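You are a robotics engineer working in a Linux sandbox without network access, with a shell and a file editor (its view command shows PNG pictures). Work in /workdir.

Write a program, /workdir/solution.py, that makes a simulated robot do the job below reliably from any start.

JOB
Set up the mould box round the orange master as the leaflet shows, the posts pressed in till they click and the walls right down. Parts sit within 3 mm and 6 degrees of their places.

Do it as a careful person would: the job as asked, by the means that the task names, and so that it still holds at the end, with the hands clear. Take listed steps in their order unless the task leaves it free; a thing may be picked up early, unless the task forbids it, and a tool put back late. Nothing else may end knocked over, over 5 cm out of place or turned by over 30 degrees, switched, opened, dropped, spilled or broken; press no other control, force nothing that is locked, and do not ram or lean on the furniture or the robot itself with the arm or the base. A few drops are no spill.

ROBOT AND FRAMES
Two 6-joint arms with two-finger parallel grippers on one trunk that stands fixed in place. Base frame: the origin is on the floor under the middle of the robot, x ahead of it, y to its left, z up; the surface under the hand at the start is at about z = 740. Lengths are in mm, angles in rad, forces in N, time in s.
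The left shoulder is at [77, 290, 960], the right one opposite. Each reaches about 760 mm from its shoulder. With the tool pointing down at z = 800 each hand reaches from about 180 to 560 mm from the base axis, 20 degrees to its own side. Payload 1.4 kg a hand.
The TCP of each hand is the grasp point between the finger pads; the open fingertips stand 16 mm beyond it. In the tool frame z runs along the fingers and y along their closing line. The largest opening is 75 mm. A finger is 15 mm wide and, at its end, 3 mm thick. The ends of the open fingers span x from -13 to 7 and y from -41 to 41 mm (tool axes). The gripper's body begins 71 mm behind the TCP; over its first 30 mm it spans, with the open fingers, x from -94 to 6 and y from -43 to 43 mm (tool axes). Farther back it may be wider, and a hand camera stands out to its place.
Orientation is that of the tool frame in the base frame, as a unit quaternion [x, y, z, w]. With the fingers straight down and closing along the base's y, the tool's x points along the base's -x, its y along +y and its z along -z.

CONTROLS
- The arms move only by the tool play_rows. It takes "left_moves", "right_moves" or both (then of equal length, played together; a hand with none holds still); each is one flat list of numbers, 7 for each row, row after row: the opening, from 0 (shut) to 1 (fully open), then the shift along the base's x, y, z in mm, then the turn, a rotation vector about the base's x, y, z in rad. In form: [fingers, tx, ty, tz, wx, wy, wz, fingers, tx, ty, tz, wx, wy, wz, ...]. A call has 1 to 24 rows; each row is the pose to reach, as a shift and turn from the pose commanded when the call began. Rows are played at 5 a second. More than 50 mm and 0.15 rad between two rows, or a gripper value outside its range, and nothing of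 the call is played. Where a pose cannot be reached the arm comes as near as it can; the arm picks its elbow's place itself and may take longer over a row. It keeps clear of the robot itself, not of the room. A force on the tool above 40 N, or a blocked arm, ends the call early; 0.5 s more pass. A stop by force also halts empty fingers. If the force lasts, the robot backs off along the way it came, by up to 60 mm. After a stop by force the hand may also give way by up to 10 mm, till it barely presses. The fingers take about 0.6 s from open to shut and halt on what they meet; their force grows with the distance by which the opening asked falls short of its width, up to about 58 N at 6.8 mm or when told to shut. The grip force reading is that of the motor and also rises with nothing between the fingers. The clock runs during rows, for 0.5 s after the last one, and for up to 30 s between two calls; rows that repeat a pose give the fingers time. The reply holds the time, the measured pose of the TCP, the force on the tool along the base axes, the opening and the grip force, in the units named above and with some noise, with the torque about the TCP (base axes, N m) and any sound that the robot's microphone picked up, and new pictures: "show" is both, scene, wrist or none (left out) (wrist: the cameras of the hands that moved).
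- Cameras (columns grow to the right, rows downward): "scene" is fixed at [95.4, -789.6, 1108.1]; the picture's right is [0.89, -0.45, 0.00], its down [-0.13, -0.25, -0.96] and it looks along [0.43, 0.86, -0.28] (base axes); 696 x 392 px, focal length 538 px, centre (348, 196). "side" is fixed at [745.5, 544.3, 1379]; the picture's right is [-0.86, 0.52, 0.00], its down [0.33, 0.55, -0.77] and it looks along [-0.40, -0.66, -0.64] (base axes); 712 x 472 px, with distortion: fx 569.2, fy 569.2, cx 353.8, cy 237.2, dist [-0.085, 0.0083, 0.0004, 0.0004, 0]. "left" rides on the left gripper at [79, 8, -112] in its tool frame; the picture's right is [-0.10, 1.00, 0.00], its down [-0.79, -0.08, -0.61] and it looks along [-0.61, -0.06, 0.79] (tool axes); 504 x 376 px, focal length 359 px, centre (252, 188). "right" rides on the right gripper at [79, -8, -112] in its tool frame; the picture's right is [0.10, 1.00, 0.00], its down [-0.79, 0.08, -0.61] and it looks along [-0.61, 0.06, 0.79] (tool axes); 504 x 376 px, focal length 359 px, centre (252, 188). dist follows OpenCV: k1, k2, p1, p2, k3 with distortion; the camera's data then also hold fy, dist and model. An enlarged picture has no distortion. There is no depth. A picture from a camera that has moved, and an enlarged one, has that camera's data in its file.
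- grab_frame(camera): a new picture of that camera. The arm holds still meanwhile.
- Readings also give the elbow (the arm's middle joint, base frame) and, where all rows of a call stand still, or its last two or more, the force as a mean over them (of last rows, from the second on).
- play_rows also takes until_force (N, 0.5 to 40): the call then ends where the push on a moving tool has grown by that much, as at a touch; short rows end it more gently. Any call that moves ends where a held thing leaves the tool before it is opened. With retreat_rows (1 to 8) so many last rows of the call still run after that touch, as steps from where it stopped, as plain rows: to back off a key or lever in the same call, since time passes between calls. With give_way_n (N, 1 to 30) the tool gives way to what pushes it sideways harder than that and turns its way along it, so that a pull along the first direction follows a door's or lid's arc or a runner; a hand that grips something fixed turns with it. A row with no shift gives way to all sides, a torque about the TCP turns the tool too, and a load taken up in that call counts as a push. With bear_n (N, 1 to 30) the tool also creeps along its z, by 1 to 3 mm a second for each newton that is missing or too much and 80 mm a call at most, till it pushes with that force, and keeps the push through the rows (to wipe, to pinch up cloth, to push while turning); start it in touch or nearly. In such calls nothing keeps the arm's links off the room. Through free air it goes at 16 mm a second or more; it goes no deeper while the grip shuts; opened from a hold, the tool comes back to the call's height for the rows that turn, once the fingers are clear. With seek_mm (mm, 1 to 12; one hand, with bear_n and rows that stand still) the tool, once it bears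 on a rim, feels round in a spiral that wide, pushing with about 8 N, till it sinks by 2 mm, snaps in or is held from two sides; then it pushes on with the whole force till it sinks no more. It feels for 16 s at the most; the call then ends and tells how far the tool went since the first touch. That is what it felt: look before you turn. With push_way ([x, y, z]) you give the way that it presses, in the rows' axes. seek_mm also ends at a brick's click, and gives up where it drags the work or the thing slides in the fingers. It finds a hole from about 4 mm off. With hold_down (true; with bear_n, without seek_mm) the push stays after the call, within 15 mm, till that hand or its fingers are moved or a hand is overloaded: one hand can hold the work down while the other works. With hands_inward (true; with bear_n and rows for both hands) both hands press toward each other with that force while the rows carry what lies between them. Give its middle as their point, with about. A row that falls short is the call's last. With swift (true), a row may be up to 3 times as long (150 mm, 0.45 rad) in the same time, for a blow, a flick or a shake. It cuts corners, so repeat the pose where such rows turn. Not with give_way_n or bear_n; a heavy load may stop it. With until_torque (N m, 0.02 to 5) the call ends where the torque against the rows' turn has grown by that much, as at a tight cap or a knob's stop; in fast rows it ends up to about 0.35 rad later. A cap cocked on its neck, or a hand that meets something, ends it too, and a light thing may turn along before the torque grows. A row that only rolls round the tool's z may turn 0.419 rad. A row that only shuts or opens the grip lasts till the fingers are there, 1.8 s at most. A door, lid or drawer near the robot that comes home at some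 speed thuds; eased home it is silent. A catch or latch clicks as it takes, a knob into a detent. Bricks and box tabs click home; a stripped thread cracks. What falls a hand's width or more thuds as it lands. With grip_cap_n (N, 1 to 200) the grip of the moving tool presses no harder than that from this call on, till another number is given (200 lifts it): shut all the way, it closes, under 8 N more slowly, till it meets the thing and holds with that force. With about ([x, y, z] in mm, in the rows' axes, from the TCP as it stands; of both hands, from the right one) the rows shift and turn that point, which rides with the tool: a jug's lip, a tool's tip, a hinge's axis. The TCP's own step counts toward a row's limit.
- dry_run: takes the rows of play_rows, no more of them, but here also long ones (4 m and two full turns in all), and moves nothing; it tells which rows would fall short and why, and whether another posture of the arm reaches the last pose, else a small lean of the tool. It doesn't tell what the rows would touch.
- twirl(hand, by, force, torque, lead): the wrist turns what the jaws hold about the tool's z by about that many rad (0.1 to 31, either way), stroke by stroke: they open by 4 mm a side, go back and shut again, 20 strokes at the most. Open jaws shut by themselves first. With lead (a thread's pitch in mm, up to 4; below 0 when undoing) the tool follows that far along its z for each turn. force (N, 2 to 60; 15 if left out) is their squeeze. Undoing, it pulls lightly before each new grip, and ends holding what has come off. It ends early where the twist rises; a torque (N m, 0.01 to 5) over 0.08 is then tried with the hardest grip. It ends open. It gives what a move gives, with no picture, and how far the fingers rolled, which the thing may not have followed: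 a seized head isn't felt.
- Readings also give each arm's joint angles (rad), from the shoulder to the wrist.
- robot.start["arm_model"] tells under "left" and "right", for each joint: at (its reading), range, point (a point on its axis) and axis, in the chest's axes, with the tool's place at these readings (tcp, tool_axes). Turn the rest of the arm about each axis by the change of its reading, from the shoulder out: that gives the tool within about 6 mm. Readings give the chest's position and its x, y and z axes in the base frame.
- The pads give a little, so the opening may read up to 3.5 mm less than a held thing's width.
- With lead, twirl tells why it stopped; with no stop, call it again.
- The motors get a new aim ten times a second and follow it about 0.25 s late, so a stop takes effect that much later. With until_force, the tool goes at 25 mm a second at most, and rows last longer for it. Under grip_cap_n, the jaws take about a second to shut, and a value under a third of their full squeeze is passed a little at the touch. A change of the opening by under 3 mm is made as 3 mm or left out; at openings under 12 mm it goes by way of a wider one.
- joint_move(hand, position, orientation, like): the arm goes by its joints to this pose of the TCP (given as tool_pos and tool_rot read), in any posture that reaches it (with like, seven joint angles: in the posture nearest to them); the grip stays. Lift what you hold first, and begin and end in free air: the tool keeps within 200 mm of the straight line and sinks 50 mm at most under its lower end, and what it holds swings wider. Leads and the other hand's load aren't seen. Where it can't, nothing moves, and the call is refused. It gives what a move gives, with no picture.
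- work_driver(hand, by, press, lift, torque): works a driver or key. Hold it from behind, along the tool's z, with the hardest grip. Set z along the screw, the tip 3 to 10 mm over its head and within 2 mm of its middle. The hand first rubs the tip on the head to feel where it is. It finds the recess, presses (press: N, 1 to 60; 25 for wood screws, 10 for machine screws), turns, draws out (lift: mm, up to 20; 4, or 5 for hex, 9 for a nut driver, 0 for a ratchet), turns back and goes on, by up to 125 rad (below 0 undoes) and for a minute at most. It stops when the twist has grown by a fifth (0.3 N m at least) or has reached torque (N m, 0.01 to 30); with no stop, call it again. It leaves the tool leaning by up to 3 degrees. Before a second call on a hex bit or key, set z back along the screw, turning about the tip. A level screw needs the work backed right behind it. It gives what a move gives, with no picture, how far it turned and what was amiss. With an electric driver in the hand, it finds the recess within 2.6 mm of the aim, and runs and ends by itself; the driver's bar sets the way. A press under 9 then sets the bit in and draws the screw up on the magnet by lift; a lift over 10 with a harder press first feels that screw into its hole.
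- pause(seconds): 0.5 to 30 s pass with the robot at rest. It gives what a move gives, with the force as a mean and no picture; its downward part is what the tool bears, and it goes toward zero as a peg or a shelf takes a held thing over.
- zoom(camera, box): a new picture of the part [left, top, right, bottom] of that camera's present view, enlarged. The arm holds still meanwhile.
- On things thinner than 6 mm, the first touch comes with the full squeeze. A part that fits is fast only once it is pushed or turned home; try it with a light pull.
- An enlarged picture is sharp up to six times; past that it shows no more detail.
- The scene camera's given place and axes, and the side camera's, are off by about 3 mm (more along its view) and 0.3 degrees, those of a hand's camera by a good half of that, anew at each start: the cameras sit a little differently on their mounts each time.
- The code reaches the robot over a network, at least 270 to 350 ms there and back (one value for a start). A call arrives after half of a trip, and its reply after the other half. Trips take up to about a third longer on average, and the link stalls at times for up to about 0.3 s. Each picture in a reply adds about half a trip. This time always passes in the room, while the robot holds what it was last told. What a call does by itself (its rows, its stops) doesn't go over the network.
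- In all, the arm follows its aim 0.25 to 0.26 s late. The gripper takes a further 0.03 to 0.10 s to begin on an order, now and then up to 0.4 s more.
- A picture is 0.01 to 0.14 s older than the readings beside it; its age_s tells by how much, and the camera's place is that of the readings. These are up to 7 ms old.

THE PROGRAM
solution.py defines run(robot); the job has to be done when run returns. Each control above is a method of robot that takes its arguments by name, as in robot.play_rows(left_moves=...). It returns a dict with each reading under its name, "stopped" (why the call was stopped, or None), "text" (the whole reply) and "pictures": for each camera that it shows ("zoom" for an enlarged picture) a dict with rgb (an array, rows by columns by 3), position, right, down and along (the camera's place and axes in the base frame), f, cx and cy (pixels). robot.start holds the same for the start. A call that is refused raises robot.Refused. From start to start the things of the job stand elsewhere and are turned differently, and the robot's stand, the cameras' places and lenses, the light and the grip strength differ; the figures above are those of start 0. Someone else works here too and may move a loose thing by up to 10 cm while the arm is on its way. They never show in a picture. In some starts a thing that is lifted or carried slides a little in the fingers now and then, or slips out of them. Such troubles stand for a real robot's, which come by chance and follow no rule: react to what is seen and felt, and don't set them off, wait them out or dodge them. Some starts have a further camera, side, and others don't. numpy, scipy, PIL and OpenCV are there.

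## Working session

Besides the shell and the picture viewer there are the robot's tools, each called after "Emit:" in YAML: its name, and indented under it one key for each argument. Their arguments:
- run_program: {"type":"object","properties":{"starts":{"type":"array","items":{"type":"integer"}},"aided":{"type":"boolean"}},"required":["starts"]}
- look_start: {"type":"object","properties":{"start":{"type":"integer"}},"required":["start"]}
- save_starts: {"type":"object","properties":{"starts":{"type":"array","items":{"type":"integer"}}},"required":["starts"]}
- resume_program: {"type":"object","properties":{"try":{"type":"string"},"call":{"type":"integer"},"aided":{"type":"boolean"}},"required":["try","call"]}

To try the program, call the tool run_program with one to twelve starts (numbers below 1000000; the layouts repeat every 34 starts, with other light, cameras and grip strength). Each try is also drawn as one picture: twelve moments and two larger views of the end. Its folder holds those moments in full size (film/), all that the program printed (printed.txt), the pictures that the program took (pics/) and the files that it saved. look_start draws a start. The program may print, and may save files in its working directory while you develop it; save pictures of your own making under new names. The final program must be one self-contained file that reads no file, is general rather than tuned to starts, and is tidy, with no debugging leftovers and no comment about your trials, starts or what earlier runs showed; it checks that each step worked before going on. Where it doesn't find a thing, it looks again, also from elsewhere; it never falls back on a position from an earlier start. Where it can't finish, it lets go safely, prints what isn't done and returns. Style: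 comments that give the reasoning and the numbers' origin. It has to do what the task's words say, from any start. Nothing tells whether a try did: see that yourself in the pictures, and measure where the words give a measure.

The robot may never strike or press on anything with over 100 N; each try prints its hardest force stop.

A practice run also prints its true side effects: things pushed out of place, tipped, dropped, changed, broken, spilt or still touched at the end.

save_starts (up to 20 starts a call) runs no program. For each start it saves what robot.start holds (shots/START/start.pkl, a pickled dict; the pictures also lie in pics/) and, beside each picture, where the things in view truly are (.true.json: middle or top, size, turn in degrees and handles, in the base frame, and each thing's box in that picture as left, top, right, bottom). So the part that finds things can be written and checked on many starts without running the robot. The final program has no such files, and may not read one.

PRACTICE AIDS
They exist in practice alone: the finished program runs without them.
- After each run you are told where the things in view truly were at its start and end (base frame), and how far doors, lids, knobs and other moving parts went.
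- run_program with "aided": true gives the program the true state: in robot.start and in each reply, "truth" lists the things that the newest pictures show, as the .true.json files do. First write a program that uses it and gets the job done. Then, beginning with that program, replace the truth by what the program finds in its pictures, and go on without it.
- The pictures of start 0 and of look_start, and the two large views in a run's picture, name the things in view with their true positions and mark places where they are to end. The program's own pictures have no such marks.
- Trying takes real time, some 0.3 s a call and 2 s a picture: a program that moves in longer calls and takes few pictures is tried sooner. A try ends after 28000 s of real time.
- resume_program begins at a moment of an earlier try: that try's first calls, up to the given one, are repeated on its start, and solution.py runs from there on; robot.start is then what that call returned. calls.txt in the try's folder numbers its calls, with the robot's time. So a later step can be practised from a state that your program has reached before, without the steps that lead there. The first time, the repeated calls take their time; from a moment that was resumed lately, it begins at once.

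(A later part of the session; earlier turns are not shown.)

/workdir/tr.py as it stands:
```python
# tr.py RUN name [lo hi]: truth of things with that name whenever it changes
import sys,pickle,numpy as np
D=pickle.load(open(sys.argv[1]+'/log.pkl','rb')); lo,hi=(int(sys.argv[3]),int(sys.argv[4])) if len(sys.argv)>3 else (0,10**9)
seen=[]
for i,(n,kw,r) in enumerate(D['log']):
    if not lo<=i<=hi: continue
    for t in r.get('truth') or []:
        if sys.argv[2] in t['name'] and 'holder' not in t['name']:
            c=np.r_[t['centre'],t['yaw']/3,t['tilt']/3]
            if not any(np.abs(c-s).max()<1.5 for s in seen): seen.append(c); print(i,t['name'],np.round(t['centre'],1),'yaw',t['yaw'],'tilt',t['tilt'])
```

Emit:
run_program:
  starts: [160,161,162,163,164,165,166,167,168,169,150,156]
  aided: true

```text
start 160: the program ran to its end; ended at 1608 s after 820 calls; force stops 0; side effects: none; picture: runs/024_start160/film.png
truly, at the start (base frame, mm): mould base plate middle [407.0, -43.0, 752.0], turned 36.0 degrees; fluted master model middle [375.0, 266.0, 756.0], turned -91.0 degrees; long white wall middle [345.0, -229.0, 774.0], turned -97.0 degrees; notched blue wall middle [392.0, -234.0, 774.0], turned -97.0 degrees; long white wall middle [440.0, -240.0, 774.0], turned -97.0 degrees; notched blue wall middle [488.0, -245.0, 774.0], turned -97.0 degrees; yellow bridge bar middle [603.0, 70.0, 749.0], turned -61.0 degrees; red pouring funnel middle [338.0, 155.0, 763.0], turned 76.0 degrees; slotted corner post middle [348.0, 214.0, 750.0], turned -179.0 degrees; slotted corner post middle [355.0, 90.0, 750.0], turned -150.0 degrees; slotted corner post middle [493.0, 172.0, 783.0], turned -89.0 degrees; slotted corner post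 middle [494.0, 120.0, 783.0], turned -89.0 degrees; wall holder middle [416.0, -237.0, 750.0], turned -97.0 degrees; post holder middle [468.0, 146.0, 750.0], turned -89.0 degrees; small orange stud middle [441.0, -428.0, 760.0], turned -90.0 degrees; funnel holder middle [566.0, 205.0, 752.0], turned -90.0 degrees
truly, at the end (base frame, mm): mould base plate middle [407.0, -43.0, 752.0], turned 36.0 degrees; fluted master model middle [407.0, -43.0, 772.0], turned -56.0 degrees; long white wall middle [382.0, -9.0, 782.0], turned -144.0 degrees; notched blue wall middle [362.0, -75.0, 782.0], turned -54.0 degrees; long white wall middle [431.0, -77.0, 782.0], turned -144.0 degrees; notched blue wall middle [451.0, -10.0, 782.0], turned 126.0 degrees; yellow bridge bar middle [406.0, -43.0, 805.0], turned -144.0 degrees; red pouring funnel middle [405.0, -43.0, 822.0], turned -53.0 degrees; slotted corner post middle [387.0, -109.0, 780.0], turned -144.0 degrees; slotted corner post middle [338.0, -41.0, 780.0], turned 126.0 degrees; slotted corner post middle [476.0, -45.0, 780.0], turned -145.0 degrees; slotted corner post middle [427.0, 23.0, 780.0], turned -54.0 degrees; small orange stud middle [441.0, -428.0, 760.0], turned -90.0 degrees; large teal stud middle [441.0, -470.0, 760.0], turned -90.0 degrees; small orange stud middle [441.0, -512.0, 760.0], turned -90.0 degrees; stud holder middle [462.0, -470.0, 749.0], turned -90.0 degrees
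cal 14 1.8 [array([ 0.5, -0.4, -0.2,  2.7,  1.7,  2.6]), array([-0.4,  0.2, -0.5,  0.3, -1.5, -2.8])]
DRILL white wall lift [ 345. -226.  804.] 506
TROUBLE Moved the white wall slipped out 509
DRILL blue wall lift [ 484. -244.  810.] 572
TROUBLE Moved the blue wall slipped out 575
DRILL bridge lift [594.  74. 782.] 703
TROUBLE Moved the bridge slipped out 706
The mould box is set up.
cpu 224 s, wall 1468 s, 820 calls {'play_rows': [416, 483.5], 'joint_move': [30, 11.6], 'grab_frame': [159, 103.9], 'zoom': [212, 121.3], 'pause': [3, 1.0]}

start 161: the program ran to its end; ended at 1455 s after 757 calls; force stops 0; side effects: none; picture: runs/024_start161/film.png
truly, at the start (base frame, mm): mould base plate middle [387.0, -17.0, 752.0], turned -174.0 degrees; fluted master model middle [670.0, 95.0, 756.0], turned 173.0 degrees; long white wall middle [336.0, -197.0, 774.0], turned -96.0 degrees; notched blue wall middle [383.0, -202.0, 774.0], turned -96.0 degrees; long white wall middle [431.0, -207.0, 774.0], turned -96.0 degrees; notched blue wall middle [479.0, -212.0, 774.0], turned -96.0 degrees; yellow bridge bar middle [593.0, -52.0, 749.0], turned 50.0 degrees; red pouring funnel middle [522.0, 357.0, 763.0], turned 139.0 degrees; slotted corner post middle [372.0, 197.0, 783.0], turned -120.0 degrees; slotted corner post middle [302.0, 174.0, 750.0], turned -83.0 degrees; slotted corner post middle [417.0, 171.0, 783.0], turned -120.0 degrees; slotted corner post middle [392.0, 126.0, 783.0], turned -120.0 degrees; post holder middle [382.0, 161.0, 750.0], turned -120.0 degrees; wall holder middle [407.0, -204.0, 750.0], turned -96.0 degrees; small orange stud middle [441.0, -378.0, 760.0], turned -90.0 degrees; small orange stud middle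 [483.0, -378.0, 760.0], turned -90.0 degrees
truly, at the end (base frame, mm): mould base plate middle [387.0, -17.0, 752.0], turned -174.0 degrees; fluted master model middle [387.0, -17.0, 772.0], turned 73.0 degrees; long white wall middle [382.0, 24.0, 782.0], turned 6.0 degrees; notched blue wall middle [331.0, -22.0, 782.0], turned 96.0 degrees; long white wall middle [390.0, -59.0, 782.0], turned -174.0 degrees; notched blue wall middle [441.0, -11.0, 782.0], turned -84.0 degrees; yellow bridge bar middle [386.0, -16.0, 805.0], turned 6.0 degrees; red pouring funnel middle [385.0, -16.0, 822.0], turned 39.0 degrees; slotted corner post middle [446.0, -54.0, 780.0], turned -174.0 degrees; slotted corner post middle [336.0, -65.0, 780.0], turned 95.0 degrees; slotted corner post middle [328.0, 19.0, 780.0], turned -174.0 degrees; slotted corner post middle [437.0, 30.0, 780.0], turned 95.0 degrees; large teal stud middle [441.0, -420.0, 760.0], turned -90.0 degrees; small orange stud middle [441.0, -462.0, 760.0], turned -90.0 degrees; small orange stud middle [441.0, -378.0, 760.0], turned -90.0 degrees; stud holder middle [462.0, -420.0, 749.0], turned -90.0 degrees
cal 14 1.5 [array([ 0.1,  0. , -0.4, -2.7,  0.7,  1.8]), array([ 0.3,  0.4, -0.4,  2.3,  1.2, -0.9])]
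TROUBLE Trouble the master isn't under the hand 394
TROUBLE Moved the master isn't where it was 404
DRILL white wall lift [ 333. -196.  810.] 497
TROUBLE Moved the white wall slipped out 500
TROUBLE Trouble the blue wall isn't under the hand 572
DRILL blue wall lift [ 477. -210.  788.] 624
DRILL funnel lift [519. 358. 780.] 711
The mould box is set up.
cpu 215 s, wall 1424 s, 757 calls {'play_rows': [373, 441.5], 'joint_move': [29, 11.6], 'grab_frame': [151, 95.1], 'zoom': [201, 116.1], 'pause': [3, 1.2]}

start 162: the program ran to its end; ended at 1979 s after 1030 calls; force stops 0; side effects: none; picture: runs/024_start162/film.png
truly, at the start (base frame, mm): mould base plate middle [377.0, -11.0, 752.0], turned -177.0 degrees; fluted master model middle [513.0, 381.0, 756.0], turned -101.0 degrees; long white wall middle [427.0, -176.0, 774.0], turned -92.0 degrees; notched blue wall middle [475.0, -177.0, 774.0], turned -92.0 degrees; long white wall middle [523.0, -179.0, 774.0], turned -92.0 degrees; notched blue wall middle [571.0, -181.0, 774.0], turned -92.0 degrees; yellow bridge bar middle [550.0, 53.0, 749.0], turned 104.0 degrees; red pouring funnel middle [643.0, 83.0, 763.0], turned -118.0 degrees; slotted corner post middle [349.0, 255.0, 750.0], turned 81.0 degrees; slotted corner post middle [326.0, 96.0, 750.0], turned -51.0 degrees; slotted corner post middle [464.0, 298.0, 750.0], turned 158.0 degrees; slotted corner post middle [462.0, 200.0, 783.0], turned -96.0 degrees; post holder middle [439.0, 228.0, 750.0], turned -96.0 degrees; small orange stud middle [441.0, -462.0, 760.0], turned -90.0 degrees; large teal stud middle [441.0, -420.0, 760.0], turned -90.0 degrees; small orange stud middle [441.0, -378.0, 760.0], turned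 -90.0 degrees
truly, at the end (base frame, mm): mould base plate middle [377.0, -11.0, 752.0], turned -177.0 degrees; fluted master model middle [377.0, -10.0, 772.0], turned -98.0 degrees; long white wall middle [378.0, -53.0, 782.0], turned -177.0 degrees; notched blue wall middle [322.0, -13.0, 782.0], turned -87.0 degrees; long white wall middle [375.0, 31.0, 782.0], turned -178.0 degrees; notched blue wall middle [432.0, -8.0, 782.0], turned -87.0 degrees; yellow bridge bar middle [376.0, -10.0, 805.0], turned -177.0 degrees; red pouring funnel middle [376.0, -9.0, 822.0], turned -103.0 degrees; slotted corner post middle [434.0, -50.0, 780.0], turned 3.0 degrees; slotted corner post middle [320.0, 29.0, 780.0], turned -87.0 degrees; slotted corner post middle [324.0, -55.0, 780.0], turned 3.0 degrees; slotted corner post middle [430.0, 34.0, 780.0], turned -87.0 degrees; small orange stud middle [441.0, -462.0, 760.0], turned -90.0 degrees; large teal stud middle [441.0, -420.0, 760.0], turned -90.0 degrees; small orange stud middle [441.0, -378.0, 760.0], turned -90.0 degrees; stud holder middle [462.0, -420.0, 749.0], turned -90.0 degrees
cal 14 1.6 [array([ 0. ,  0.3, -0.4, -0.1,  0.8,  2. ]), array([-0.8,  0.3, -0.7, -1.4, -1.5,  1.3])]
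TROUBLE Moved the post slipped out 412
DRILL white wall lift [ 519. -182.  792.] 801
DRILL blue wall lift [ 567. -184.  790.] 878
DRILL bridge lift [544.  56. 777.] 926
TROUBLE Moved the bridge slipped out 929
The mould box is set up.
cpu 386 s, wall 1836 s, 1030 calls {'play_rows': [484, 514.4], 'joint_move': [36, 12.1], 'grab_frame': [209, 112.0], 'zoom': [298, 157.0], 'pause': [3, 1.1]}

start 163: the program ran to its end; ended at 1551 s after 802 calls; force stops 0; side effects: none; picture: runs/024_start163/film.png
truly, at the start (base frame, mm): mould base plate middle [464.0, -45.0, 752.0], turned -41.0 degrees; fluted master model middle [692.0, 201.0, 756.0], turned 145.0 degrees; long white wall middle [425.0, -247.0, 774.0], turned -111.0 degrees; notched blue wall middle [470.0, -264.0, 774.0], turned -111.0 degrees; long white wall middle [515.0, -281.0, 774.0], turned -111.0 degrees; notched blue wall middle [560.0, -298.0, 774.0], turned -111.0 degrees; yellow bridge bar middle [653.0, -139.0, 749.0], turned -73.0 degrees; red pouring funnel middle [633.0, 41.0, 763.0], turned -9.0 degrees; slotted corner post middle [402.0, 169.0, 750.0], turned 53.0 degrees; slotted corner post middle [415.0, 99.0, 750.0], turned 146.0 degrees; slotted corner post middle [524.0, 254.0, 750.0], turned 17.0 degrees; slotted corner post middle [528.0, 114.0, 783.0], turned -90.0 degrees; wall holder middle [493.0, -273.0, 750.0], turned -111.0 degrees; small orange stud middle [491.0, -428.0, 760.0], turned -90.0 degrees; small orange stud middle [533.0, -428.0, 760.0], turned -90.0 degrees; large teal stud middle [491.0, -470.0, 760.0], turned -90.0 degrees
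truly, at the end (base frame, mm): mould base plate middle [464.0, -45.0, 752.0], turned -41.0 degrees; fluted master model middle [464.0, -45.0, 772.0], turned 74.0 degrees; long white wall middle [491.0, -13.0, 782.0], turned -41.0 degrees; notched blue wall middle [505.0, -81.0, 782.0], turned -131.0 degrees; long white wall middle [437.0, -77.0, 782.0], turned 139.0 degrees; notched blue wall middle [422.0, -9.0, 782.0], turned -131.0 degrees; yellow bridge bar middle [463.0, -45.0, 805.0], turned 139.0 degrees; red pouring funnel middle [464.0, -45.0, 822.0], turned -20.0 degrees; slotted corner post middle [478.0, -113.0, 780.0], turned -132.0 degrees; slotted corner post middle [395.0, -41.0, 780.0], turned 139.0 degrees; slotted corner post middle [450.0, 23.0, 780.0], turned -131.0 degrees; slotted corner post middle [533.0, -50.0, 780.0], turned -133.0 degrees; small orange stud middle [491.0, -428.0, 760.0], turned -90.0 degrees; large teal stud middle [491.0, -470.0, 760.0], turned -90.0 degrees; small orange stud middle [491.0, -512.0, 760.0], turned -90.0 degrees; stud holder middle [512.0, -470.0, 749.0], turned -90.0 degrees
cal 14 1.5 [array([ 0.4,  0.1, -0.2,  0.4,  1.3, -3. ]), array([0.1, 0.3, 0.2, 2.7, 0.8, 1.2])]
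DRILL white wall lift [ 511. -280.  788.] 533
DRILL blue wall lift [ 556. -299.  820.] 574
TROUBLE Moved the blue wall slipped out 577
DRILL bridge lift [ 648. -143.  779.] 698
TROUBLE Moved the bridge slipped out 701
The mould box is set up.
cpu 182 s, wall 1325 s, 802 calls {'play_rows': [413, 450.9], 'joint_move': [31, 11.4], 'grab_frame': [151, 89.7], 'zoom': [204, 116.9], 'pause': [3, 1.5]}

start 164: the program ran to its end; ended at 1493 s after 788 calls; force stops 0; side effects: none; picture: runs/024_start164/film.png
truly, at the start (base frame, mm): mould base plate middle [427.0, 101.0, 752.0], turned -81.0 degrees; fluted master model middle [703.0, 342.0, 756.0], turned -66.0 degrees; long white wall middle [427.0, -92.0, 774.0], turned -93.0 degrees; notched blue wall middle [475.0, -94.0, 774.0], turned -93.0 degrees; long white wall middle [523.0, -96.0, 774.0], turned -93.0 degrees; notched blue wall middle [571.0, -99.0, 774.0], turned -93.0 degrees; yellow bridge bar middle [582.0, 181.0, 749.0], turned -60.0 degrees; red pouring funnel middle [642.0, 61.0, 763.0], turned -140.0 degrees; slotted corner post middle [369.0, 387.0, 750.0], turned 50.0 degrees; slotted corner post middle [323.0, 278.0, 750.0], turned -163.0 degrees; slotted corner post middle [462.0, 373.0, 783.0], turned -67.0 degrees; slotted corner post middle [482.0, 325.0, 783.0], turned -67.0 degrees; post holder middle [448.0, 339.0, 750.0], turned -67.0 degrees; small orange stud middle [441.0, -362.0, 760.0], turned -90.0 degrees; large teal stud middle [441.0, -320.0, 760.0], turned -90.0 degrees; large teal stud middle [483.0, -362.0, 760.0], turned -90.0 degrees
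truly, at the end (base frame, mm): mould base plate middle [427.0, 101.0, 752.0], turned -81.0 degrees; fluted master model middle [426.0, 101.0, 772.0], turned -100.0 degrees; long white wall middle [468.0, 108.0, 782.0], turned -81.0 degrees; notched blue wall middle [434.0, 47.0, 782.0], turned -171.0 degrees; long white wall middle [385.0, 94.0, 782.0], turned -81.0 degrees; notched blue wall middle [418.0, 155.0, 782.0], turned -171.0 degrees; yellow bridge bar middle [426.0, 101.0, 805.0], turned -81.0 degrees; red pouring funnel middle [426.0, 101.0, 822.0], turned 169.0 degrees; slotted corner post middle [377.0, 149.0, 780.0], turned 99.0 degrees; slotted corner post middle [460.0, 162.0, 780.0], turned -81.0 degrees; slotted corner post middle [393.0, 40.0, 780.0], turned -81.0 degrees; slotted corner post middle [476.0, 53.0, 780.0], turned -171.0 degrees; small orange stud middle [441.0, -362.0, 760.0], turned -90.0 degrees; large teal stud middle [441.0, -320.0, 760.0], turned -90.0 degrees; post holder middle [448.0, 339.0, 750.0], turned -68.0 degrees; large teal stud middle [483.0, -362.0, 760.0], turned -90.0 degrees
cal 14 1.1 [array([ 0.9, -0. , -0.1,  3. ,  2.4, -1.5]), array([-0.8,  0.7, -0.5, -1.6, -2.2, -0.2])]
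DRILL post lift [365. 385. 793.] 337
TROUBLE Moved the post slipped out 340
TROUBLE Moved the post slipped out 414
DRILL white wall lift [427. -90. 789.] 528
DRILL blue wall lift [476. -94. 820.] 608
TROUBLE Moved the blue wall slipped out 611
The mould box is set up.
cpu 216 s, wall 1387 s, 788 calls {'play_rows': [381, 422.9], 'joint_move': [30, 11.4], 'grab_frame': [155, 97.2], 'zoom': [219, 126.3], 'pause': [3, 1.3]}

start 165: the program ran to its end; ended at 1857 s after 942 calls; force stops 0; side effects: none; picture: runs/024_start165/film.png
truly, at the start (base frame, mm): mould base plate middle [433.0, -61.0, 752.0], turned -15.0 degrees; fluted master model middle [587.0, 10.0, 756.0], turned -53.0 degrees; long white wall middle [455.0, -305.0, 774.0], turned -61.0 degrees; notched blue wall middle [497.0, -282.0, 774.0], turned -61.0 degrees; long white wall middle [539.0, -258.0, 774.0], turned -61.0 degrees; notched blue wall middle [581.0, -235.0, 774.0], turned -61.0 degrees; yellow bridge bar middle [668.0, 156.0, 749.0], turned -90.0 degrees; red pouring funnel middle [628.0, -121.0, 763.0], turned 6.0 degrees; slotted corner post middle [360.0, 189.0, 750.0], turned 81.0 degrees; slotted corner post middle [382.0, 97.0, 750.0], turned 83.0 degrees; slotted corner post middle [443.0, 262.0, 750.0], turned -139.0 degrees; slotted corner post middle [489.0, 111.0, 783.0], turned -93.0 degrees; post holder middle [464.0, 138.0, 750.0], turned -93.0 degrees; large teal stud middle [441.0, -470.0, 760.0], turned -90.0 degrees; small orange stud middle [441.0, -512.0, 760.0], turned -90.0 degrees; small orange stud middle [441.0, -428.0, 760.0], turned -90.0 degrees
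truly, at the end (base frame, mm): mould base plate middle [433.0, -61.0, 752.0], turned -15.0 degrees; fluted master model middle [432.0, -61.0, 772.0], turned -98.0 degrees; long white wall middle [422.0, -102.0, 782.0], turned -15.0 degrees; notched blue wall middle [379.0, -47.0, 782.0], turned 75.0 degrees; long white wall middle [443.0, -21.0, 782.0], turned -15.0 degrees; notched blue wall middle [486.0, -76.0, 782.0], turned 75.0 degrees; yellow bridge bar middle [432.0, -62.0, 805.0], turned -15.0 degrees; red pouring funnel middle [431.0, -62.0, 822.0], turned -39.0 degrees; slotted corner post middle [475.0, -116.0, 780.0], turned -105.0 degrees; slotted corner post middle [369.0, -87.0, 780.0], turned 164.0 degrees; slotted corner post middle [390.0, -6.0, 780.0], turned 165.0 degrees; slotted corner post middle [497.0, -35.0, 780.0], turned -105.0 degrees; small orange stud middle [441.0, -428.0, 760.0], turned -90.0 degrees; large teal stud middle [441.0, -470.0, 760.0], turned -90.0 degrees; small orange stud middle [441.0, -512.0, 760.0], turned -90.0 degrees; stud holder middle [462.0, -470.0, 749.0], turned -90.0 degrees
cal 14 1.6 [array([-0.2,  0.5, -0.2, -0.3,  0.4, -2.6]), array([ 0. , -0.4,  0.3,  1.6,  1.1, -0.5])]
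TROUBLE Trouble the post isn't under the hand 316
TROUBLE Moved the post isn't where it was 399
DRILL post lift [287.  82. 781.] 425
TROUBLE Moved the post slipped out 428
DRILL white wall lift [ 538. -263.  789.] 622
DRILL blue wall lift [ 493. -286.  812.] 746
TROUBLE Moved the blue wall slipped out 749
TROUBLE Trouble the blue wall can't be set there as it is held 796
The mould box is set up.
cpu 251 s, wall 1560 s, 942 calls {'play_rows': [475, 526.1], 'joint_move': [34, 12.8], 'grab_frame': [177, 91.2], 'zoom': [253, 134.3], 'pause': [3, 1.1]}

start 166: the program ran to its end; ended at 1548 s after 806 calls; force stops 0; side effects: none; picture: runs/024_start166/film.png
truly, at the start (base frame, mm): mould base plate middle [466.0, 34.0, 752.0], turned -7.0 degrees; fluted master model middle [603.0, 137.0, 756.0], turned 164.0 degrees; long white wall middle [496.0, -201.0, 774.0], turned -63.0 degrees; notched blue wall middle [539.0, -180.0, 774.0], turned -63.0 degrees; long white wall middle [582.0, -158.0, 774.0], turned -63.0 degrees; notched blue wall middle [625.0, -137.0, 774.0], turned -63.0 degrees; yellow bridge bar middle [700.0, 199.0, 749.0], turned 88.0 degrees; red pouring funnel middle [604.0, -29.0, 763.0], turned 82.0 degrees; slotted corner post middle [392.0, 281.0, 750.0], turned -71.0 degrees; slotted corner post middle [422.0, 235.0, 750.0], turned 75.0 degrees; slotted corner post middle [502.0, 345.0, 750.0], turned 95.0 degrees; slotted corner post middle [528.0, 214.0, 783.0], turned -90.0 degrees; post holder middle [502.0, 240.0, 750.0], turned -90.0 degrees; small orange stud middle [491.0, -412.0, 760.0], turned -90.0 degrees; large teal stud middle [491.0, -370.0, 760.0], turned -90.0 degrees; small orange stud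 middle [491.0, -328.0, 760.0], turned -90.0 degrees
truly, at the end (base frame, mm): mould base plate middle [466.0, 34.0, 752.0], turned -7.0 degrees; fluted master model middle [466.0, 34.0, 772.0], turned 172.0 degrees; long white wall middle [461.0, -8.0, 782.0], turned -7.0 degrees; notched blue wall middle [521.0, 27.0, 782.0], turned 83.0 degrees; long white wall middle [471.0, 75.0, 782.0], turned -7.0 degrees; notched blue wall middle [411.0, 40.0, 782.0], turned 83.0 degrees; yellow bridge bar middle [465.0, 34.0, 805.0], turned 173.0 degrees; red pouring funnel middle [466.0, 34.0, 822.0], turned 38.0 degrees; slotted corner post middle [526.0, 69.0, 780.0], turned -97.0 degrees; slotted corner post middle [417.0, 82.0, 780.0], turned 173.0 degrees; slotted corner post middle [407.0, -1.0, 780.0], turned 173.0 degrees; slotted corner post middle [516.0, -15.0, 780.0], turned -98.0 degrees; small orange stud middle [491.0, -412.0, 760.0], turned -90.0 degrees; large teal stud middle [491.0, -370.0, 760.0], turned -90.0 degrees; small orange stud middle [491.0, -328.0, 760.0], turned -90.0 degrees; stud holder middle [512.0, -370.0, 749.0], turned -90.0 degrees
cal 14 1.7 [array([ 0. , -0. ,  0.1,  2.5, -0.2, -2.7]), array([-0.2, -0.1,  0. ,  2. ,  0.6, -2.9])]
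TROUBLE Trouble the post isn't under the hand 311
TROUBLE Moved the post isn't where it was 390
DRILL white wall lift [ 496. -205.  791.] 503
DRILL blue wall lift [ 623. -139.  789.] 617
TROUBLE Moved the blue wall slipped out 620
DRILL funnel lift [599. -31. 785.] 733
TROUBLE Moved the funnel slipped out 736
The mould box is set up.
cpu 205 s, wall 1386 s, 806 calls {'play_rows': [402, 441.4], 'joint_move': [34, 13.2], 'grab_frame': [150, 88.1], 'zoom': [217, 118.6], 'pause': [3, 1.0]}

start 167: the program ran to its end; ended at 1342 s after 715 calls; force stops 0; side effects: none; picture: runs/024_start167/film.png
truly, at the start (base frame, mm): mould base plate middle [426.0, -47.0, 752.0], turned -176.0 degrees; fluted master model middle [643.0, 172.0, 756.0], turned -67.0 degrees; long white wall middle [406.0, -225.0, 774.0], turned -87.0 degrees; notched blue wall middle [454.0, -222.0, 774.0], turned -87.0 degrees; long white wall middle [502.0, -220.0, 774.0], turned -87.0 degrees; notched blue wall middle [550.0, -217.0, 774.0], turned -87.0 degrees; yellow bridge bar middle [613.0, -66.0, 749.0], turned 35.0 degrees; red pouring funnel middle [574.0, 86.0, 763.0], turned -126.0 degrees; slotted corner post middle [358.0, 134.0, 750.0], turned 48.0 degrees; slotted corner post middle [431.0, 107.0, 783.0], turned -96.0 degrees; slotted corner post middle [488.0, 153.0, 783.0], turned -96.0 degrees; slotted corner post middle [482.0, 101.0, 783.0], turned -96.0 degrees; wall holder middle [478.0, -221.0, 750.0], turned -87.0 degrees; teal t-shirt middle [371.0, 689.0, 766.0], its own corners (two of the hem, then the upper outer ends) [[389.0, 681.0, 741.0], [355.0, 740.0, 741.0], [333.0, 776.0, 745.0], [437.0, 616.0, 741.0]], the middle of its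 top edge [371.0, 804.0, 741.0], 24% lying open; small orange stud middle [441.0, -428.0, 760.0], turned -90.0 degrees; small orange stud middle [483.0, -428.0, 760.0], turned -90.0 degrees
truly, at the end (base frame, mm): mould base plate middle [426.0, -47.0, 752.0], turned -176.0 degrees; fluted master model middle [426.0, -46.0, 772.0], turned -108.0 degrees; long white wall middle [423.0, -5.0, 782.0], turned -176.0 degrees; notched blue wall middle [371.0, -50.0, 782.0], turned -86.0 degrees; long white wall middle [429.0, -89.0, 782.0], turned -176.0 degrees; notched blue wall middle [481.0, -43.0, 782.0], turned -86.0 degrees; yellow bridge bar middle [425.0, -46.0, 805.0], turned 4.0 degrees; red pouring funnel middle [426.0, -46.0, 822.0], turned -107.0 degrees; slotted corner post middle [374.0, -92.0, 780.0], turned 93.0 degrees; slotted corner post middle [478.0, -1.0, 780.0], turned -177.0 degrees; slotted corner post middle [369.0, -8.0, 780.0], turned 3.0 degrees; slotted corner post middle [484.0, -85.0, 780.0], turned -87.0 degrees; small orange stud middle [441.0, -428.0, 760.0], turned -90.0 degrees; large teal stud middle [441.0, -470.0, 760.0], turned -90.0 degrees; small orange stud middle [441.0, -512.0, 760.0], turned -90.0 degrees; stud holder middle [462.0, -470.0, 749.0], turned -90.0 degrees
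cal 14 2.0 [array([-1.2,  0.5, -0.3,  0.6, -2.2,  1.5]), array([-0.5,  0.5, -0.4, -0.7, -1.2, -0. ])]
DRILL post lift [484. 157. 807.] 309
DRILL white wall lift [ 496. -220.  788.] 444
DRILL blue wall lift [ 449. -221.  801.] 553
TROUBLE Moved the blue wall slipped out 556
The mould box is set up.
cpu 164 s, wall 1210 s, 715 calls {'play_rows': [344, 381.8], 'joint_move': [26, 10.6], 'grab_frame': [137, 80.9], 'zoom': [205, 115.6], 'pause': [3, 1.2]}

start 168: the program ran to its end; ended at 1294 s after 700 calls; force stops 0; side effects: none; picture: runs/024_start168/film.png
truly, at the start (base frame, mm): mould base plate middle [472.0, 73.0, 752.0], turned -7.0 degrees; fluted master model middle [533.0, 375.0, 756.0], turned -111.0 degrees; long white wall middle [445.0, -184.0, 774.0], turned -64.0 degrees; notched blue wall middle [488.0, -163.0, 774.0], turned -64.0 degrees; long white wall middle [532.0, -142.0, 774.0], turned -64.0 degrees; notched blue wall middle [575.0, -122.0, 774.0], turned -64.0 degrees; yellow bridge bar middle [682.0, 74.0, 749.0], turned -114.0 degrees; red pouring funnel middle [744.0, 330.0, 763.0], turned 121.0 degrees; slotted corner post middle [453.0, 240.0, 750.0], turned -79.0 degrees; slotted corner post middle [537.0, 214.0, 783.0], turned -72.0 degrees; slotted corner post middle [570.0, 280.0, 783.0], turned -72.0 degrees; slotted corner post middle [586.0, 230.0, 783.0], turned -72.0 degrees; post holder middle [553.0, 247.0, 750.0], turned -72.0 degrees; small orange stud middle [541.0, -412.0, 760.0], turned -90.0 degrees; large teal stud middle [541.0, -370.0, 760.0], turned -90.0 degrees; small orange stud middle [541.0, -328.0, 760.0], turned -90.0 degrees
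truly, at the end (base frame, mm): mould base plate middle [472.0, 73.0, 752.0], turned -7.0 degrees; fluted master model middle [471.0, 73.0, 772.0], turned -118.0 degrees; long white wall middle [476.0, 114.0, 782.0], turned -7.0 degrees; notched blue wall middle [526.0, 66.0, 782.0], turned 83.0 degrees; long white wall middle [466.0, 31.0, 782.0], turned -7.0 degrees; notched blue wall middle [417.0, 79.0, 782.0], turned 83.0 degrees; yellow bridge bar middle [471.0, 73.0, 805.0], turned -7.0 degrees; red pouring funnel middle [472.0, 73.0, 822.0], turned 113.0 degrees; slotted corner post middle [422.0, 121.0, 780.0], turned 83.0 degrees; slotted corner post middle [521.0, 25.0, 780.0], turned -97.0 degrees; slotted corner post middle [412.0, 37.0, 780.0], turned 173.0 degrees; slotted corner post middle [531.0, 108.0, 780.0], turned 174.0 degrees; small orange stud middle [541.0, -412.0, 760.0], turned -90.0 degrees; large teal stud middle [541.0, -370.0, 760.0], turned -90.0 degrees; small orange stud middle [541.0, -328.0, 760.0], turned -90.0 degrees; stud holder middle [562.0, -370.0, 749.0], turned -90.0 degrees
cal 14 1.2 [array([ 0.2, -0.3,  0.1,  1.7,  0.5, -1.8]), array([-0.4,  0.6, -0.5,  3.6, -1.2,  1.6])]
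DRILL post lift [562. 280. 817.] 266
TROUBLE Moved the post slipped out 269
DRILL white wall lift [ 526. -147.  801.] 456
DRILL blue wall lift [ 568. -127.  790.] 537
TROUBLE Trouble the bridge lies otherwise than it did 601
The mould box is set up.
cpu 162 s, wall 1116 s, 700 calls {'play_rows': [364, 373.2], 'joint_move': [28, 10.3], 'grab_frame': [134, 72.0], 'zoom': [171, 93.2], 'pause': [3, 1.2]}

start 169: the program ran to its end; ended at 1719 s after 746 calls; force stops 0; side effects: none; picture: runs/024_start169/film.png
truly, at the start (base frame, mm): mould base plate middle [377.0, 20.0, 752.0], turned -170.0 degrees; fluted master model middle [584.0, -45.0, 756.0], turned -154.0 degrees; long white wall middle [409.0, -194.0, 774.0], turned -91.0 degrees; notched blue wall middle [457.0, -194.0, 774.0], turned -91.0 degrees; long white wall middle [505.0, -195.0, 774.0], turned -91.0 degrees; notched blue wall middle [553.0, -195.0, 774.0], turned -91.0 degrees; yellow bridge bar middle [663.0, -180.0, 749.0], turned 101.0 degrees; red pouring funnel middle [652.0, 93.0, 763.0], turned 130.0 degrees; slotted corner post middle [363.0, 283.0, 750.0], turned -109.0 degrees; slotted corner post middle [337.0, 244.0, 750.0], turned -73.0 degrees; slotted corner post middle [457.0, 335.0, 750.0], turned 123.0 degrees; slotted corner post middle [421.0, 159.0, 783.0], turned -106.0 degrees; post holder middle [403.0, 191.0, 750.0], turned -106.0 degrees; small orange stud middle [441.0, -462.0, 760.0], turned -90.0 degrees; large teal stud middle [441.0, -420.0, 760.0], turned -90.0 degrees; small orange stud middle [441.0, -378.0, 760.0], turned -90.0 degrees
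truly, at the end (base frame, mm): mould base plate middle [377.0, 20.0, 752.0], turned -170.0 degrees; fluted master model middle [376.0, 20.0, 772.0], turned -175.0 degrees; long white wall middle [383.0, -22.0, 782.0], turned -170.0 degrees; notched blue wall middle [458.0, -194.0, 774.0], turned -91.0 degrees; long white wall middle [528.0, -195.0, 766.0], turned -91.0 degrees; notched blue wall middle [557.0, -195.0, 774.0], turned -91.0 degrees; yellow bridge bar middle [663.0, -180.0, 749.0], turned 101.0 degrees; red pouring funnel middle [652.0, 93.0, 763.0], turned 130.0 degrees; slotted corner post middle [424.0, 71.0, 780.0], turned 100.0 degrees; slotted corner post middle [315.0, 51.0, 780.0], turned 10.0 degrees; slotted corner post middle [330.0, -31.0, 780.0], turned -80.0 degrees; slotted corner post middle [438.0, -12.0, 780.0], turned -80.0 degrees; large teal stud middle [441.0, -420.0, 760.0], turned -90.0 degrees; small orange stud middle [441.0, -462.0, 760.0], turned -90.0 degrees; small orange stud middle [441.0, -378.0, 760.0], turned -90.0 degrees; stud holder middle [462.0, -420.0, 749.0], turned -90.0 degrees
cal 14 1.7 [array([ 0. , -0.2, -0.3, -2.6,  2. , -1.2]), array([-0. ,  0.3,  0.1,  1.1,  1.1, -2.7])]
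TROUBLE Moved the post slipped out 351
TROUBLE Moved the post slipped out 379
DRILL white wall lift [ 503. -194.  820.] 623
TROUBLE Moved the white wall slipped out 626
TROUBLE Moved no way was found to move a white wall 639
TROUBLE Moved no way was found to move a white wall 651
TROUBLE Moved no way was found to move a white wall 664
TROUBLE Moved no way was found to move a white wall 676
TROUBLE Moved no way was found to move a white wall 689
TROUBLE Moved no way was found to move a white wall 701
TROUBLE Trouble the white wall wasn't gripped 726
TROUBLE Moved the white wall wasn't gripped 742
Stopped: the white wall wasn't gripped.
Not built in: 1 x white wall, 2 x blue wall, 1 x bridge, 1 x funnel.
cpu 506 s, wall 1693 s, 746 calls {'play_rows': [375, 410.0], 'joint_move': [27, 9.3], 'grab_frame': [152, 76.7], 'zoom': [191, 103.4], 'pause': [1, 0.3]}

start 150: the program ran to its end; ended at 1539 s after 811 calls; force stops 0; side effects: none; picture: runs/024_start150/film.png
truly, at the start (base frame, mm): mould base plate middle [390.0, 48.0, 752.0], turned -165.0 degrees; fluted master model middle [562.0, 92.0, 756.0], turned 113.0 degrees; long white wall middle [341.0, -140.0, 774.0], turned -112.0 degrees; notched blue wall middle [386.0, -158.0, 774.0], turned -112.0 degrees; long white wall middle [431.0, -176.0, 774.0], turned -112.0 degrees; notched blue wall middle [475.0, -194.0, 774.0], turned -112.0 degrees; yellow bridge bar middle [625.0, 165.0, 749.0], turned -93.0 degrees; red pouring funnel middle [534.0, 435.0, 763.0], turned 62.0 degrees; slotted corner post middle [357.0, 296.0, 750.0], turned 53.0 degrees; slotted corner post middle [335.0, 229.0, 750.0], turned -156.0 degrees; slotted corner post middle [478.0, 319.0, 750.0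], turned 176.0 degrees; slotted corner post middle [478.0, 214.0, 783.0], turned -90.0 degrees; post holder middle [452.0, 240.0, 750.0], turned -90.0 degrees; wall holder middle [408.0, -167.0, 750.0], turned -112.0 degrees; funnel holder middle [566.0, 305.0, 752.0], turned -90.0 degrees; small orange stud middle [441.0, -328.0, 760.0], turned -90.0 degrees
truly, at the end (base frame, mm): mould base plate middle [390.0, 48.0, 752.0], turned -165.0 degrees; fluted master model middle [389.0, 49.0, 772.0], turned 157.0 degrees; long white wall middle [400.0, 7.0, 782.0], turned -165.0 degrees; notched blue wall middle [336.0, 35.0, 782.0], turned -75.0 degrees; long white wall middle [379.0, 89.0, 782.0], turned -165.0 degrees; notched blue wall middle [443.0, 63.0, 782.0], turned -75.0 degrees; yellow bridge bar middle [389.0, 49.0, 805.0], turned 15.0 degrees; red pouring funnel middle [388.0, 50.0, 822.0], turned 31.0 degrees; slotted corner post middle [326.0, 75.0, 780.0], turned 104.0 degrees; slotted corner post middle [432.0, 103.0, 780.0], turned 105.0 degrees; slotted corner post middle [347.0, -6.0, 780.0], turned 105.0 degrees; slotted corner post middle [454.0, 22.0, 780.0], turned -165.0 degrees; small orange stud middle [441.0, -412.0, 760.0], turned -90.0 degrees; large teal stud middle [441.0, -370.0, 760.0], turned -90.0 degrees; small orange stud middle [441.0, -328.0, 760.0], turned -90.0 degrees; large teal stud middle [483.0, -412.0, 760.0], turned -90.0 degrees
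cal 14 1.4 [array([-0.6,  0.1, -0.6,  1.9, -2. ,  2.9]), array([ 0.3,  0.6, -0.5, -0.6,  1.4, -6. ])]
DRILL master lift [555. 100. 779.] 463
TROUBLE Moved the master slipped out 466
DRILL white wall lift [ 342. -137.  797.] 526
TROUBLE Moved the white wall slipped out 529
DRILL blue wall lift [ 385. -157.  813.] 626
TROUBLE Moved the blue wall slipped out 629
The mould box is set up.
cpu 198 s, wall 1368 s, 811 calls {'play_rows': [396, 436.2], 'joint_move': [32, 16.6], 'grab_frame': [150, 91.0], 'zoom': [230, 130.3], 'pause': [3, 1.0]}

start 156: the program ran to its end; ended at 1559 s after 835 calls; force stops 0; side effects: none; picture: runs/024_start156/film.png
truly, at the start (base frame, mm): mould base plate middle [469.0, 10.0, 752.0], turned -90.0 degrees; fluted master model middle [603.0, 4.0, 756.0], turned -88.0 degrees; long white wall middle [461.0, -222.0, 774.0], turned -86.0 degrees; notched blue wall middle [509.0, -219.0, 774.0], turned -86.0 degrees; long white wall middle [556.0, -216.0, 774.0], turned -86.0 degrees; notched blue wall middle [604.0, -213.0, 774.0], turned -86.0 degrees; yellow bridge bar middle [292.0, 18.0, 749.0], turned 21.0 degrees; red pouring funnel middle [454.0, 291.0, 763.0], turned 89.0 degrees; slotted corner post middle [351.0, 264.0, 750.0], turned 177.0 degrees; slotted corner post middle [333.0, 189.0, 750.0], turned 161.0 degrees; slotted corner post middle [480.0, 210.0, 783.0], turned -82.0 degrees; slotted corner post middle [487.0, 159.0, 783.0], turned -82.0 degrees; post holder middle [458.0, 181.0, 750.0], turned -82.0 degrees; small orange stud middle [441.0, -462.0, 760.0], turned -90.0 degrees; large teal stud middle [441.0, -420.0, 760.0], turned -90.0 degrees; small orange stud middle [441.0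, -378.0, 760.0], turned -90.0 degrees
truly, at the end (base frame, mm): mould base plate middle [469.0, 10.0, 752.0], turned -90.0 degrees; fluted master model middle [469.0, 11.0, 772.0], turned -126.0 degrees; long white wall middle [511.0, 10.0, 782.0], turned -90.0 degrees; notched blue wall middle [469.0, 65.0, 782.0], turned 180.0 degrees; long white wall middle [427.0, 10.0, 782.0], turned -90.0 degrees; notched blue wall middle [647.0, -217.0, 754.0], turned -84.0 degrees; yellow bridge bar middle [292.0, 18.0, 749.0], turned 21.0 degrees; red pouring funnel middle [454.0, 291.0, 763.0], turned 89.0 degrees; slotted corner post middle [427.0, 65.0, 780.0], turned 180.0 degrees; slotted corner post middle [427.0, -45.0, 780.0], turned 180.0 degrees; slotted corner post middle [511.0, 65.0, 780.0], turned -180.0 degrees; slotted corner post middle [511.0, -45.0, 780.0], turned -90.0 degrees; small orange stud middle [441.0, -462.0, 760.0], turned -90.0 degrees; large teal stud middle [441.0, -420.0, 760.0], turned -90.0 degrees; small orange stud middle [441.0, -378.0, 760.0], turned -90.0 degrees; stud holder middle [462.0, -420.0, 749.0], turned -90.0 degrees
cal 14 1.0 [array([ 0.4,  0. , -0.1,  0.8,  1.4, -2.5]), array([ 0.3,  0.1, -1.1, -3.7, -1.1, -1.9])]
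DRILL post lift [335. 187. 786.] 338
TROUBLE Moved the post slipped out 341
TROUBLE Moved the post slipped out 445
DRILL white wall lift [ 458. -223.  821.] 622
TROUBLE Moved the white wall slipped out 625
DRILL blue wall lift [ 599. -212.  813.] 740
TROUBLE Moved the blue wall slipped out 743
TROUBLE Moved no way was found to move a blue wall 756
TROUBLE Moved no way was found to move a blue wall 768
TROUBLE Moved no way was found to move a blue wall 781
TROUBLE Moved no way was found to move a blue wall 794
TROUBLE Moved no way was found to move a blue wall 807
TROUBLE Moved no way was found to move a blue wall 819
TROUBLE Moved no way was found to move a blue wall 832
Stopped: no way was found to move a blue wall.
Not built in: 1 x blue wall, 1 x bridge, 1 x funnel.
cpu 262 s, wall 1462 s, 835 calls {'play_rows': [417, 423.1], 'joint_move': [28, 10.7], 'grab_frame': [175, 91.8], 'zoom': [212, 110.9], 'pause': [3, 1.1]}
```

```bash
cd /workdir; for r in runs/01[2-8]_*; do grep -hi -E "slip|lost|left the" $r/printed.txt 2>/dev/null | sed "s|^|${r#runs/} |"; done | cut -c1-90 | head -40; K='move,trouble,take,gripped,near,examine,fallen,cand'
echo 161; python3 nl.py runs/024_start161 384 420 $K | cut -c1-170; python3 tr.py runs/024_start161 master 0 430
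python3 nl.py runs/024_start161 560 585 $K | cut -c1-170; python3 tr.py runs/024_start161 "blue wall" 0 585
echo 165; python3 nl.py runs/024_start165 305 330 $K | cut -c1-170; python3 tr.py runs/024_start165 post 0 330 | grep "tilt 9"
echo 166; python3 nl.py runs/024_start166 300 325 $K | cut -c1-170; python3 tr.py runs/024_start166 post 0 325 | grep "tilt 9"
echo 168; python3 nl.py runs/024_start168 592 612 $K | cut -c1-170; python3 tr.py runs/024_start168 bridge 0 612
```

```text
014_start78 TROUBLE Trouble the left arm stopped: stopped in row 5 (left hand): the held t
014_start78   lost post
015_start76 TROUBLE Trouble the left arm stopped: stopped in row 8 (left hand): the held t
015_start76   lost post
015_start76 TROUBLE Trouble the left arm stopped: stopped in row 4 (left hand): the held t
015_start76   lost post
016_start82 TROUBLE Trouble the left arm stopped: stopped in row 7 (left hand): the held t
016_start83 TROUBLE Trouble the left arm stopped: stopped in row 6 (left hand): the held t
016_start88 TROUBLE Trouble the left arm stopped: stopped in row 5 (left hand): the held t
016_start88 TROUBLE Trouble the right arm stopped: stopped in row 7 (right hand): the held
017_start76 TROUBLE Trouble the left arm stopped: stopped in row 3 (left hand): the held t
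017_start81 TROUBLE Trouble the right arm stopped: stopped in row 7 (right hand): the held
017_start94 TROUBLE Trouble the left arm stopped: stopped in row 10 (left hand): the held 
161
386 move master left 3.4 tilt 43 [0. 0.]
391 examine l master [665.1  96.3 740. ] 0.80 0.80 [ 1.1 -0.2 -1.4  0.2  0.4  0. ]
391 cand master 0.82 0.80 [666.2  96.1 738.6]
391 take left master [-1.2  0.1 -0.3  0.   0.   0. ] 64.6
393 examine l master [666.3  96.1 738.6] 0.11 0.09 [ 1.7 -0.4  1.7 -0.1 -0.9  0. ]
393 near 0.11 [ 1.7 -0.4  1.7]
393 trouble the master isn't under the hand
396 move master left 3.6 tilt 49 [0. 0.]
403 trouble the master isn't where it was
416 fallen master 0.68 [622.2 124.4 737.4] up [0.02, -0.0, 1.0]
416 move master left 2.3 tilt 36 [0. 0.]
419 examine l master [622.2 124.4 739.4] 0.82 0.82 [-2.9 -0.9 -0.1  0.3  0.9  0. ]
419 take left master [-2.9 -0.9 -0.1  0.3  0.9  0. ] 64.6
0 fluted master model [670.  95. 756.] yaw 173.0 tilt 0
392 fluted master model [621. 122. 756.] yaw 172.0 tilt 0
426 fluted master model [616. 123. 763.] yaw 172.0 tilt 1
427 fluted master model [387. -14. 847.] yaw 73.0 tilt 1
564 move blue wall right 2.0 tilt 12 [-55.   0.]
569 examine r blue wall [ 388.7 -203.9  748. ] 0.50 0.50 0.11 0.50 0.26 0.19 [-1.3 -0.1 -1.3 -0.3  1.   0.2]
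569 cand blue wall 0.71 0.50 [ 387.4 -204.1  746.7]
569 take right blue wall [ 2.3 -2.4 -0.2 -0.   0.  -0.2] 23.0
571 examine r blue wall [ 387.8 -203.9  746.7] 0.32 0.25 0.13 0.21 0.16 0.35 [-1.9  2.4  2.4 -1.   2.7 -2.3]
571 near 0.35 [-1.9  2.4  2.4]
571 trouble the blue wall isn't under the hand
574 move blue wall right 2.5 tilt 0 [-55.   0.]
579 examine r blue wall [ 388.2 -200.7  748. ] 0.42 0.42 0.17 0.11 0.23 0.21 [ 0.1 -1.4 -1.   0.1  0.5  0.1]
579 cand blue wall 0.66 0.42 [ 388.3 -202.1  747. ]
579 take right blue wall [ 0.7  1.8  0.4  0.  -0.  -0.1] 23.0
581 examine r blue wall [ 388.6 -202.2  747. ] 0.45 0.45 0.18 0.13 0.43 0.23 [-1.   2.3  0.2  0.2  0.4  0.3]
581 near 0.45 [-1.   2.3  0.2]
583 gripped 4.1 [ 4.1 -0.5  1.5  0.  -0.7 -0.2]
0 notched blue wall [ 383. -202.  774.] yaw -96.0 tilt 0
0 notched blue wall [ 479. -212.  774.] yaw -96.0 tilt 0
497 notched blue wall [ 387. -202.  774.] yaw -96.0 tilt 9
583 notched blue wall [ 385. -202.  774.] yaw -96.0 tilt 1
583 notched blue wall [ 481. -212.  774.] yaw -96.0 tilt 0
584 notched blue wall [ 384. -202.  789.] yaw -96.0 tilt 1
585 notched blue wall [ 348. -120.  872.] yaw -7.0 tilt 0
165
311 examine l post [385.2 117.8 750. ] 0.83 0.83 0.59 0.59 0.71 0.71 [-0.9  0.7  2.4 -0.  -0.3 -0.2]
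311 cand post 0.69 0.83 [384.2 118.4 752.4]
312 examine l post [377.4  54.2 750. ] 0.52 0.52 0.46 0.46 0.58 0.58 0.34 0.18 0.60 0.47 0.30 0.09 0.50 0.39 [-1.1  5.7  2.4  0.3 -0.3 -3.3]
312 cand post 0.48 0.60 [376.2  59.9 752.4]
313 examine l post [385.2 134.6 750. ] 0.46 0.46 0.36 0.36 0.58 0.52 0.30 0.08 0.38 0.53 0.23 0.11 0.32 0.43 [ -6.6 -58.2   2.8  -0.4   0.1 179.7]
313 cand post 0.44 0.58 [378.6  76.4 752.8]
313 take left post [-0.6 -1.7  1.3 -0.  -0.  -0.1] 38.0
315 examine l post [384.2 118.4 752.4] 0.02 0.02 [-1.   0.7  0.1  0.   0.1 -0.2]
315 near 0.02 [-1.   0.7  0.1]
315 trouble the post isn't under the hand
318 move post right 4.2 tilt 42 [ 55. -42.]
324 examine r post [371.8 218.1 750. ] 0.71 0.45 0.39 0.39 0.56 0.49 [-2.8 -4.8  4.9  0.4  0.2 -1.4]
324 cand post 0.76 0.71 [369.  213.2 754.9]
325 examine r post [361.5 154.9 750. ] 0.56 0.37 0.34 0.28 0.38 0.38 0.15 0.11 0.26 0.58 0.12 0.13 0.19 0.42 [-1.4  2.8  5.   0.3  0.2  1.7]
325 cand post 0.59 0.58 [360.1 157.7 755. ]
326 examine r post [355.  209.7 750. ] 0.12 0.10 0.11 0.11 0.10 0.10 [ 1.9  0.6 -0.1 -0.1  0.1 -0.7]
326 cand post 0.41 0.12 [356.9 210.3 749.9]
326 take right post [ 5.6 -1.6  3.9 -0.  -0.  -0.2] 38.0
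328 examine r post [369.  213.2 754.7] 0.74 0.74 [ 0.2 -1.9 -0.5  0.1  0.2 -0.5]
328 near 0.74 [ 0.2 -1.9 -0.5]
330 gripped 19.0 [ 0.4 -0.8  0.1  0.2 -0.1 -0.1]
0 slotted corner post [360. 189. 750.] yaw 81.0 tilt 90
0 slotted corner post [382.  97. 750.] yaw 83.0 tilt 90
0 slotted corner post [443. 262. 750.] yaw -139.0 tilt 90
314 slotted corner post [286.  86. 750.] yaw 82.0 tilt 90
330 slotted corner post [358. 190. 750.] yaw -152.0 tilt 90
166
300 move post left 3.7 tilt 48 [ 55. -42.]
305 examine l post [426.6 259.6 750. ] 0.65 0.65 0.40 0.40 0.54 0.54 [ 0.8 -0.7  1.1  0.4  0.4 -1.9]
305 cand post 0.73 0.65 [427.4 258.8 751.1]
306 examine l post [413.9 196.8 750. ] 0.40 0.40 0.32 0.33 0.47 0.47 0.35 0.52 0.08 0.07 0.29 0.41 0.10 0.13 [-1.7  8.2  1.2  0.5  0.3 -4.9]
306 cand post 0.51 0.52 [412.2 205.  751.2]
307 examine l post [432.2 276.4 750. ] 0.32 0.32 0.25 0.27 0.38 0.39 0.35 0.27 0.07 0.12 0.31 0.22 0.07 0.12 [-15.6 -55.4   1.5   0.6  -0.6 178. ]
307 cand post 0.48 0.39 [416.6 221.  751.5]
308 examine l post [402.4 260.2 750. ] 0.12 0.12 0.11 0.11 0.15 0.12 0.11 0.10 0.05 0.10 0.11 0.12 0.05 0.11 [  3.5 -52.4   0.   -2.2   0.1 175.3]
308 cand post 0.45 0.15 [405.9 207.8 750. ]
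308 take left post [0.3 2.7 0.7 0.  0.  0.3] 38.0
310 examine l post [427.4 258.8 751. ] 0.04 0.04 [ 0.9 -0.7 -0.4 -0.2  0.1 -0.3]
310 near 0.04 [ 0.9 -0.7 -0.4]
310 trouble the post isn't under the hand
313 move post left 3.7 tilt 48 [ 55. -42.]
317 examine l post [497.1 370.9 750. ] 0.73 0.73 0.44 0.42 0.62 0.62 [-0.2 -0.7 -0.7  0.4  0.5  0. ]
317 cand post 0.78 0.73 [496.9 370.2 749.3]
318 examine l post [499.6 307.2 750. ] 0.43 0.43 0.36 0.36 0.46 0.47 0.38 0.59 0.10 0.11 0.31 0.47 0.12 0.11 [ 1.7  7.3 -0.6  0.2  0.5  3. ]
318 cand post 0.51 0.59 [501.3 314.5 749.4]
319 examine l post [488.7 384.9 750. ] 0.12 0.12 0.10 0.12 0.10 0.15 [  4.1 -55.5  -0.2   0.9  -0.  179.8]
319 cand post 0.45 0.15 [492.8 329.5 749.8]
319 take left post [ 0.2 -0.3 -1.1  0.   0.  -0. ] 38.0
321 examine l post [496.9 370.2 749.1] 0.64 0.64 0.27 0.10 0.40 0.49 [-1.2 -3.9  1.8  0.4  1.1 -0. ]
321 near 0.64 [-1.2 -3.9  1.8]
323 gripped 18.8 [ 0.6  0.3  1.3 -0.2  0.   0. ]
0 slotted corner post [392. 281. 750.] yaw -71.0 tilt 90
0 slotted corner post [422. 235. 750.] yaw 75.0 tilt 90
0 slotted corner post [502. 345. 750.] yaw 95.0 tilt 90
247 slotted corner post [393. 281. 750.] yaw 42.0 tilt 90
248 slotted corner post [394. 282. 764.] yaw 150.0 tilt 90
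309 slotted corner post [365. 297. 750.] yaw 79.0 tilt 90
323 slotted corner post [499. 346. 750.] yaw -154.0 tilt 90
324 slotted corner post [498. 346. 762.] yaw -22.0 tilt 90
168
593 move bridge left 2.1 tilt 15 [0. 0.]
599 examine l bridge [239.6  63.1 740. ] 0.83 0.83 [-0.6 -0.3  2.5  0.8 -0.1  0.9]
599 cand bridge 0.75 0.83 [239.   62.8 742.5]
600 examine l bridge [242.4  46.3 740. ] 0.65 0.50 0.05 0.59 0.64 0.59 [ 0.   2.8  2.6  0.5 -0.1  0.9]
600 cand bridge 0.62 0.65 [242.5  49.1 742.6]
600 take left bridge [-8.7  8.4  1.1  0.  -0.   3.9] 44.0
600 trouble the bridge lies otherwise than it did
603 move bridge left 3.1 tilt 0 [0. 0.]
607 examine l bridge [239.4  63.1 740. ] 0.79 0.78 [ 0.1 -0.4  2.6  1.2 -0.9  0.9]
607 cand bridge 0.82 0.79 [239.4  62.6 742.6]
608 examine l bridge [233.8  82.7 740. ] 0.71 0.72 [ 0.4  0.3  2.7 -0.3 -1.2  0.8]
608 cand bridge 0.68 0.72 [234.2  83.  742.7]
608 take left bridge [ 0.3 -0.2  0.1  0.  -0.   0. ] 44.0
610 examine l bridge [239.3  62.4 742.6] 0.79 0.78 [-0.1 -1.4 -0.3  1.2  0.8 -0. ]
610 near 0.79 [-0.1 -1.4 -0.3]
612 gripped 25.3 [ 0.4 -1.2  1.7 -0.2 -0.2 -0.2]
0 yellow bridge bar [682.  74. 749.] yaw -114.0 tilt 0
582 yellow bridge bar [716.  58. 749.] yaw -151.0 tilt 0
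583 yellow bridge bar [711.  55. 753.] yaw -151.0 tilt 1
584 yellow bridge bar [241.  60. 774.] yaw -76.0 tilt 2
585 yellow bridge bar [240.  59. 767.] yaw -76.0 tilt 2
587 yellow bridge bar [241.  60. 750.] yaw -76.0 tilt 1
588 yellow bridge bar [242.  62. 752.] yaw -76.0 tilt 0
590 yellow bridge bar [240.  63. 750.] yaw -76.0 tilt 1
```

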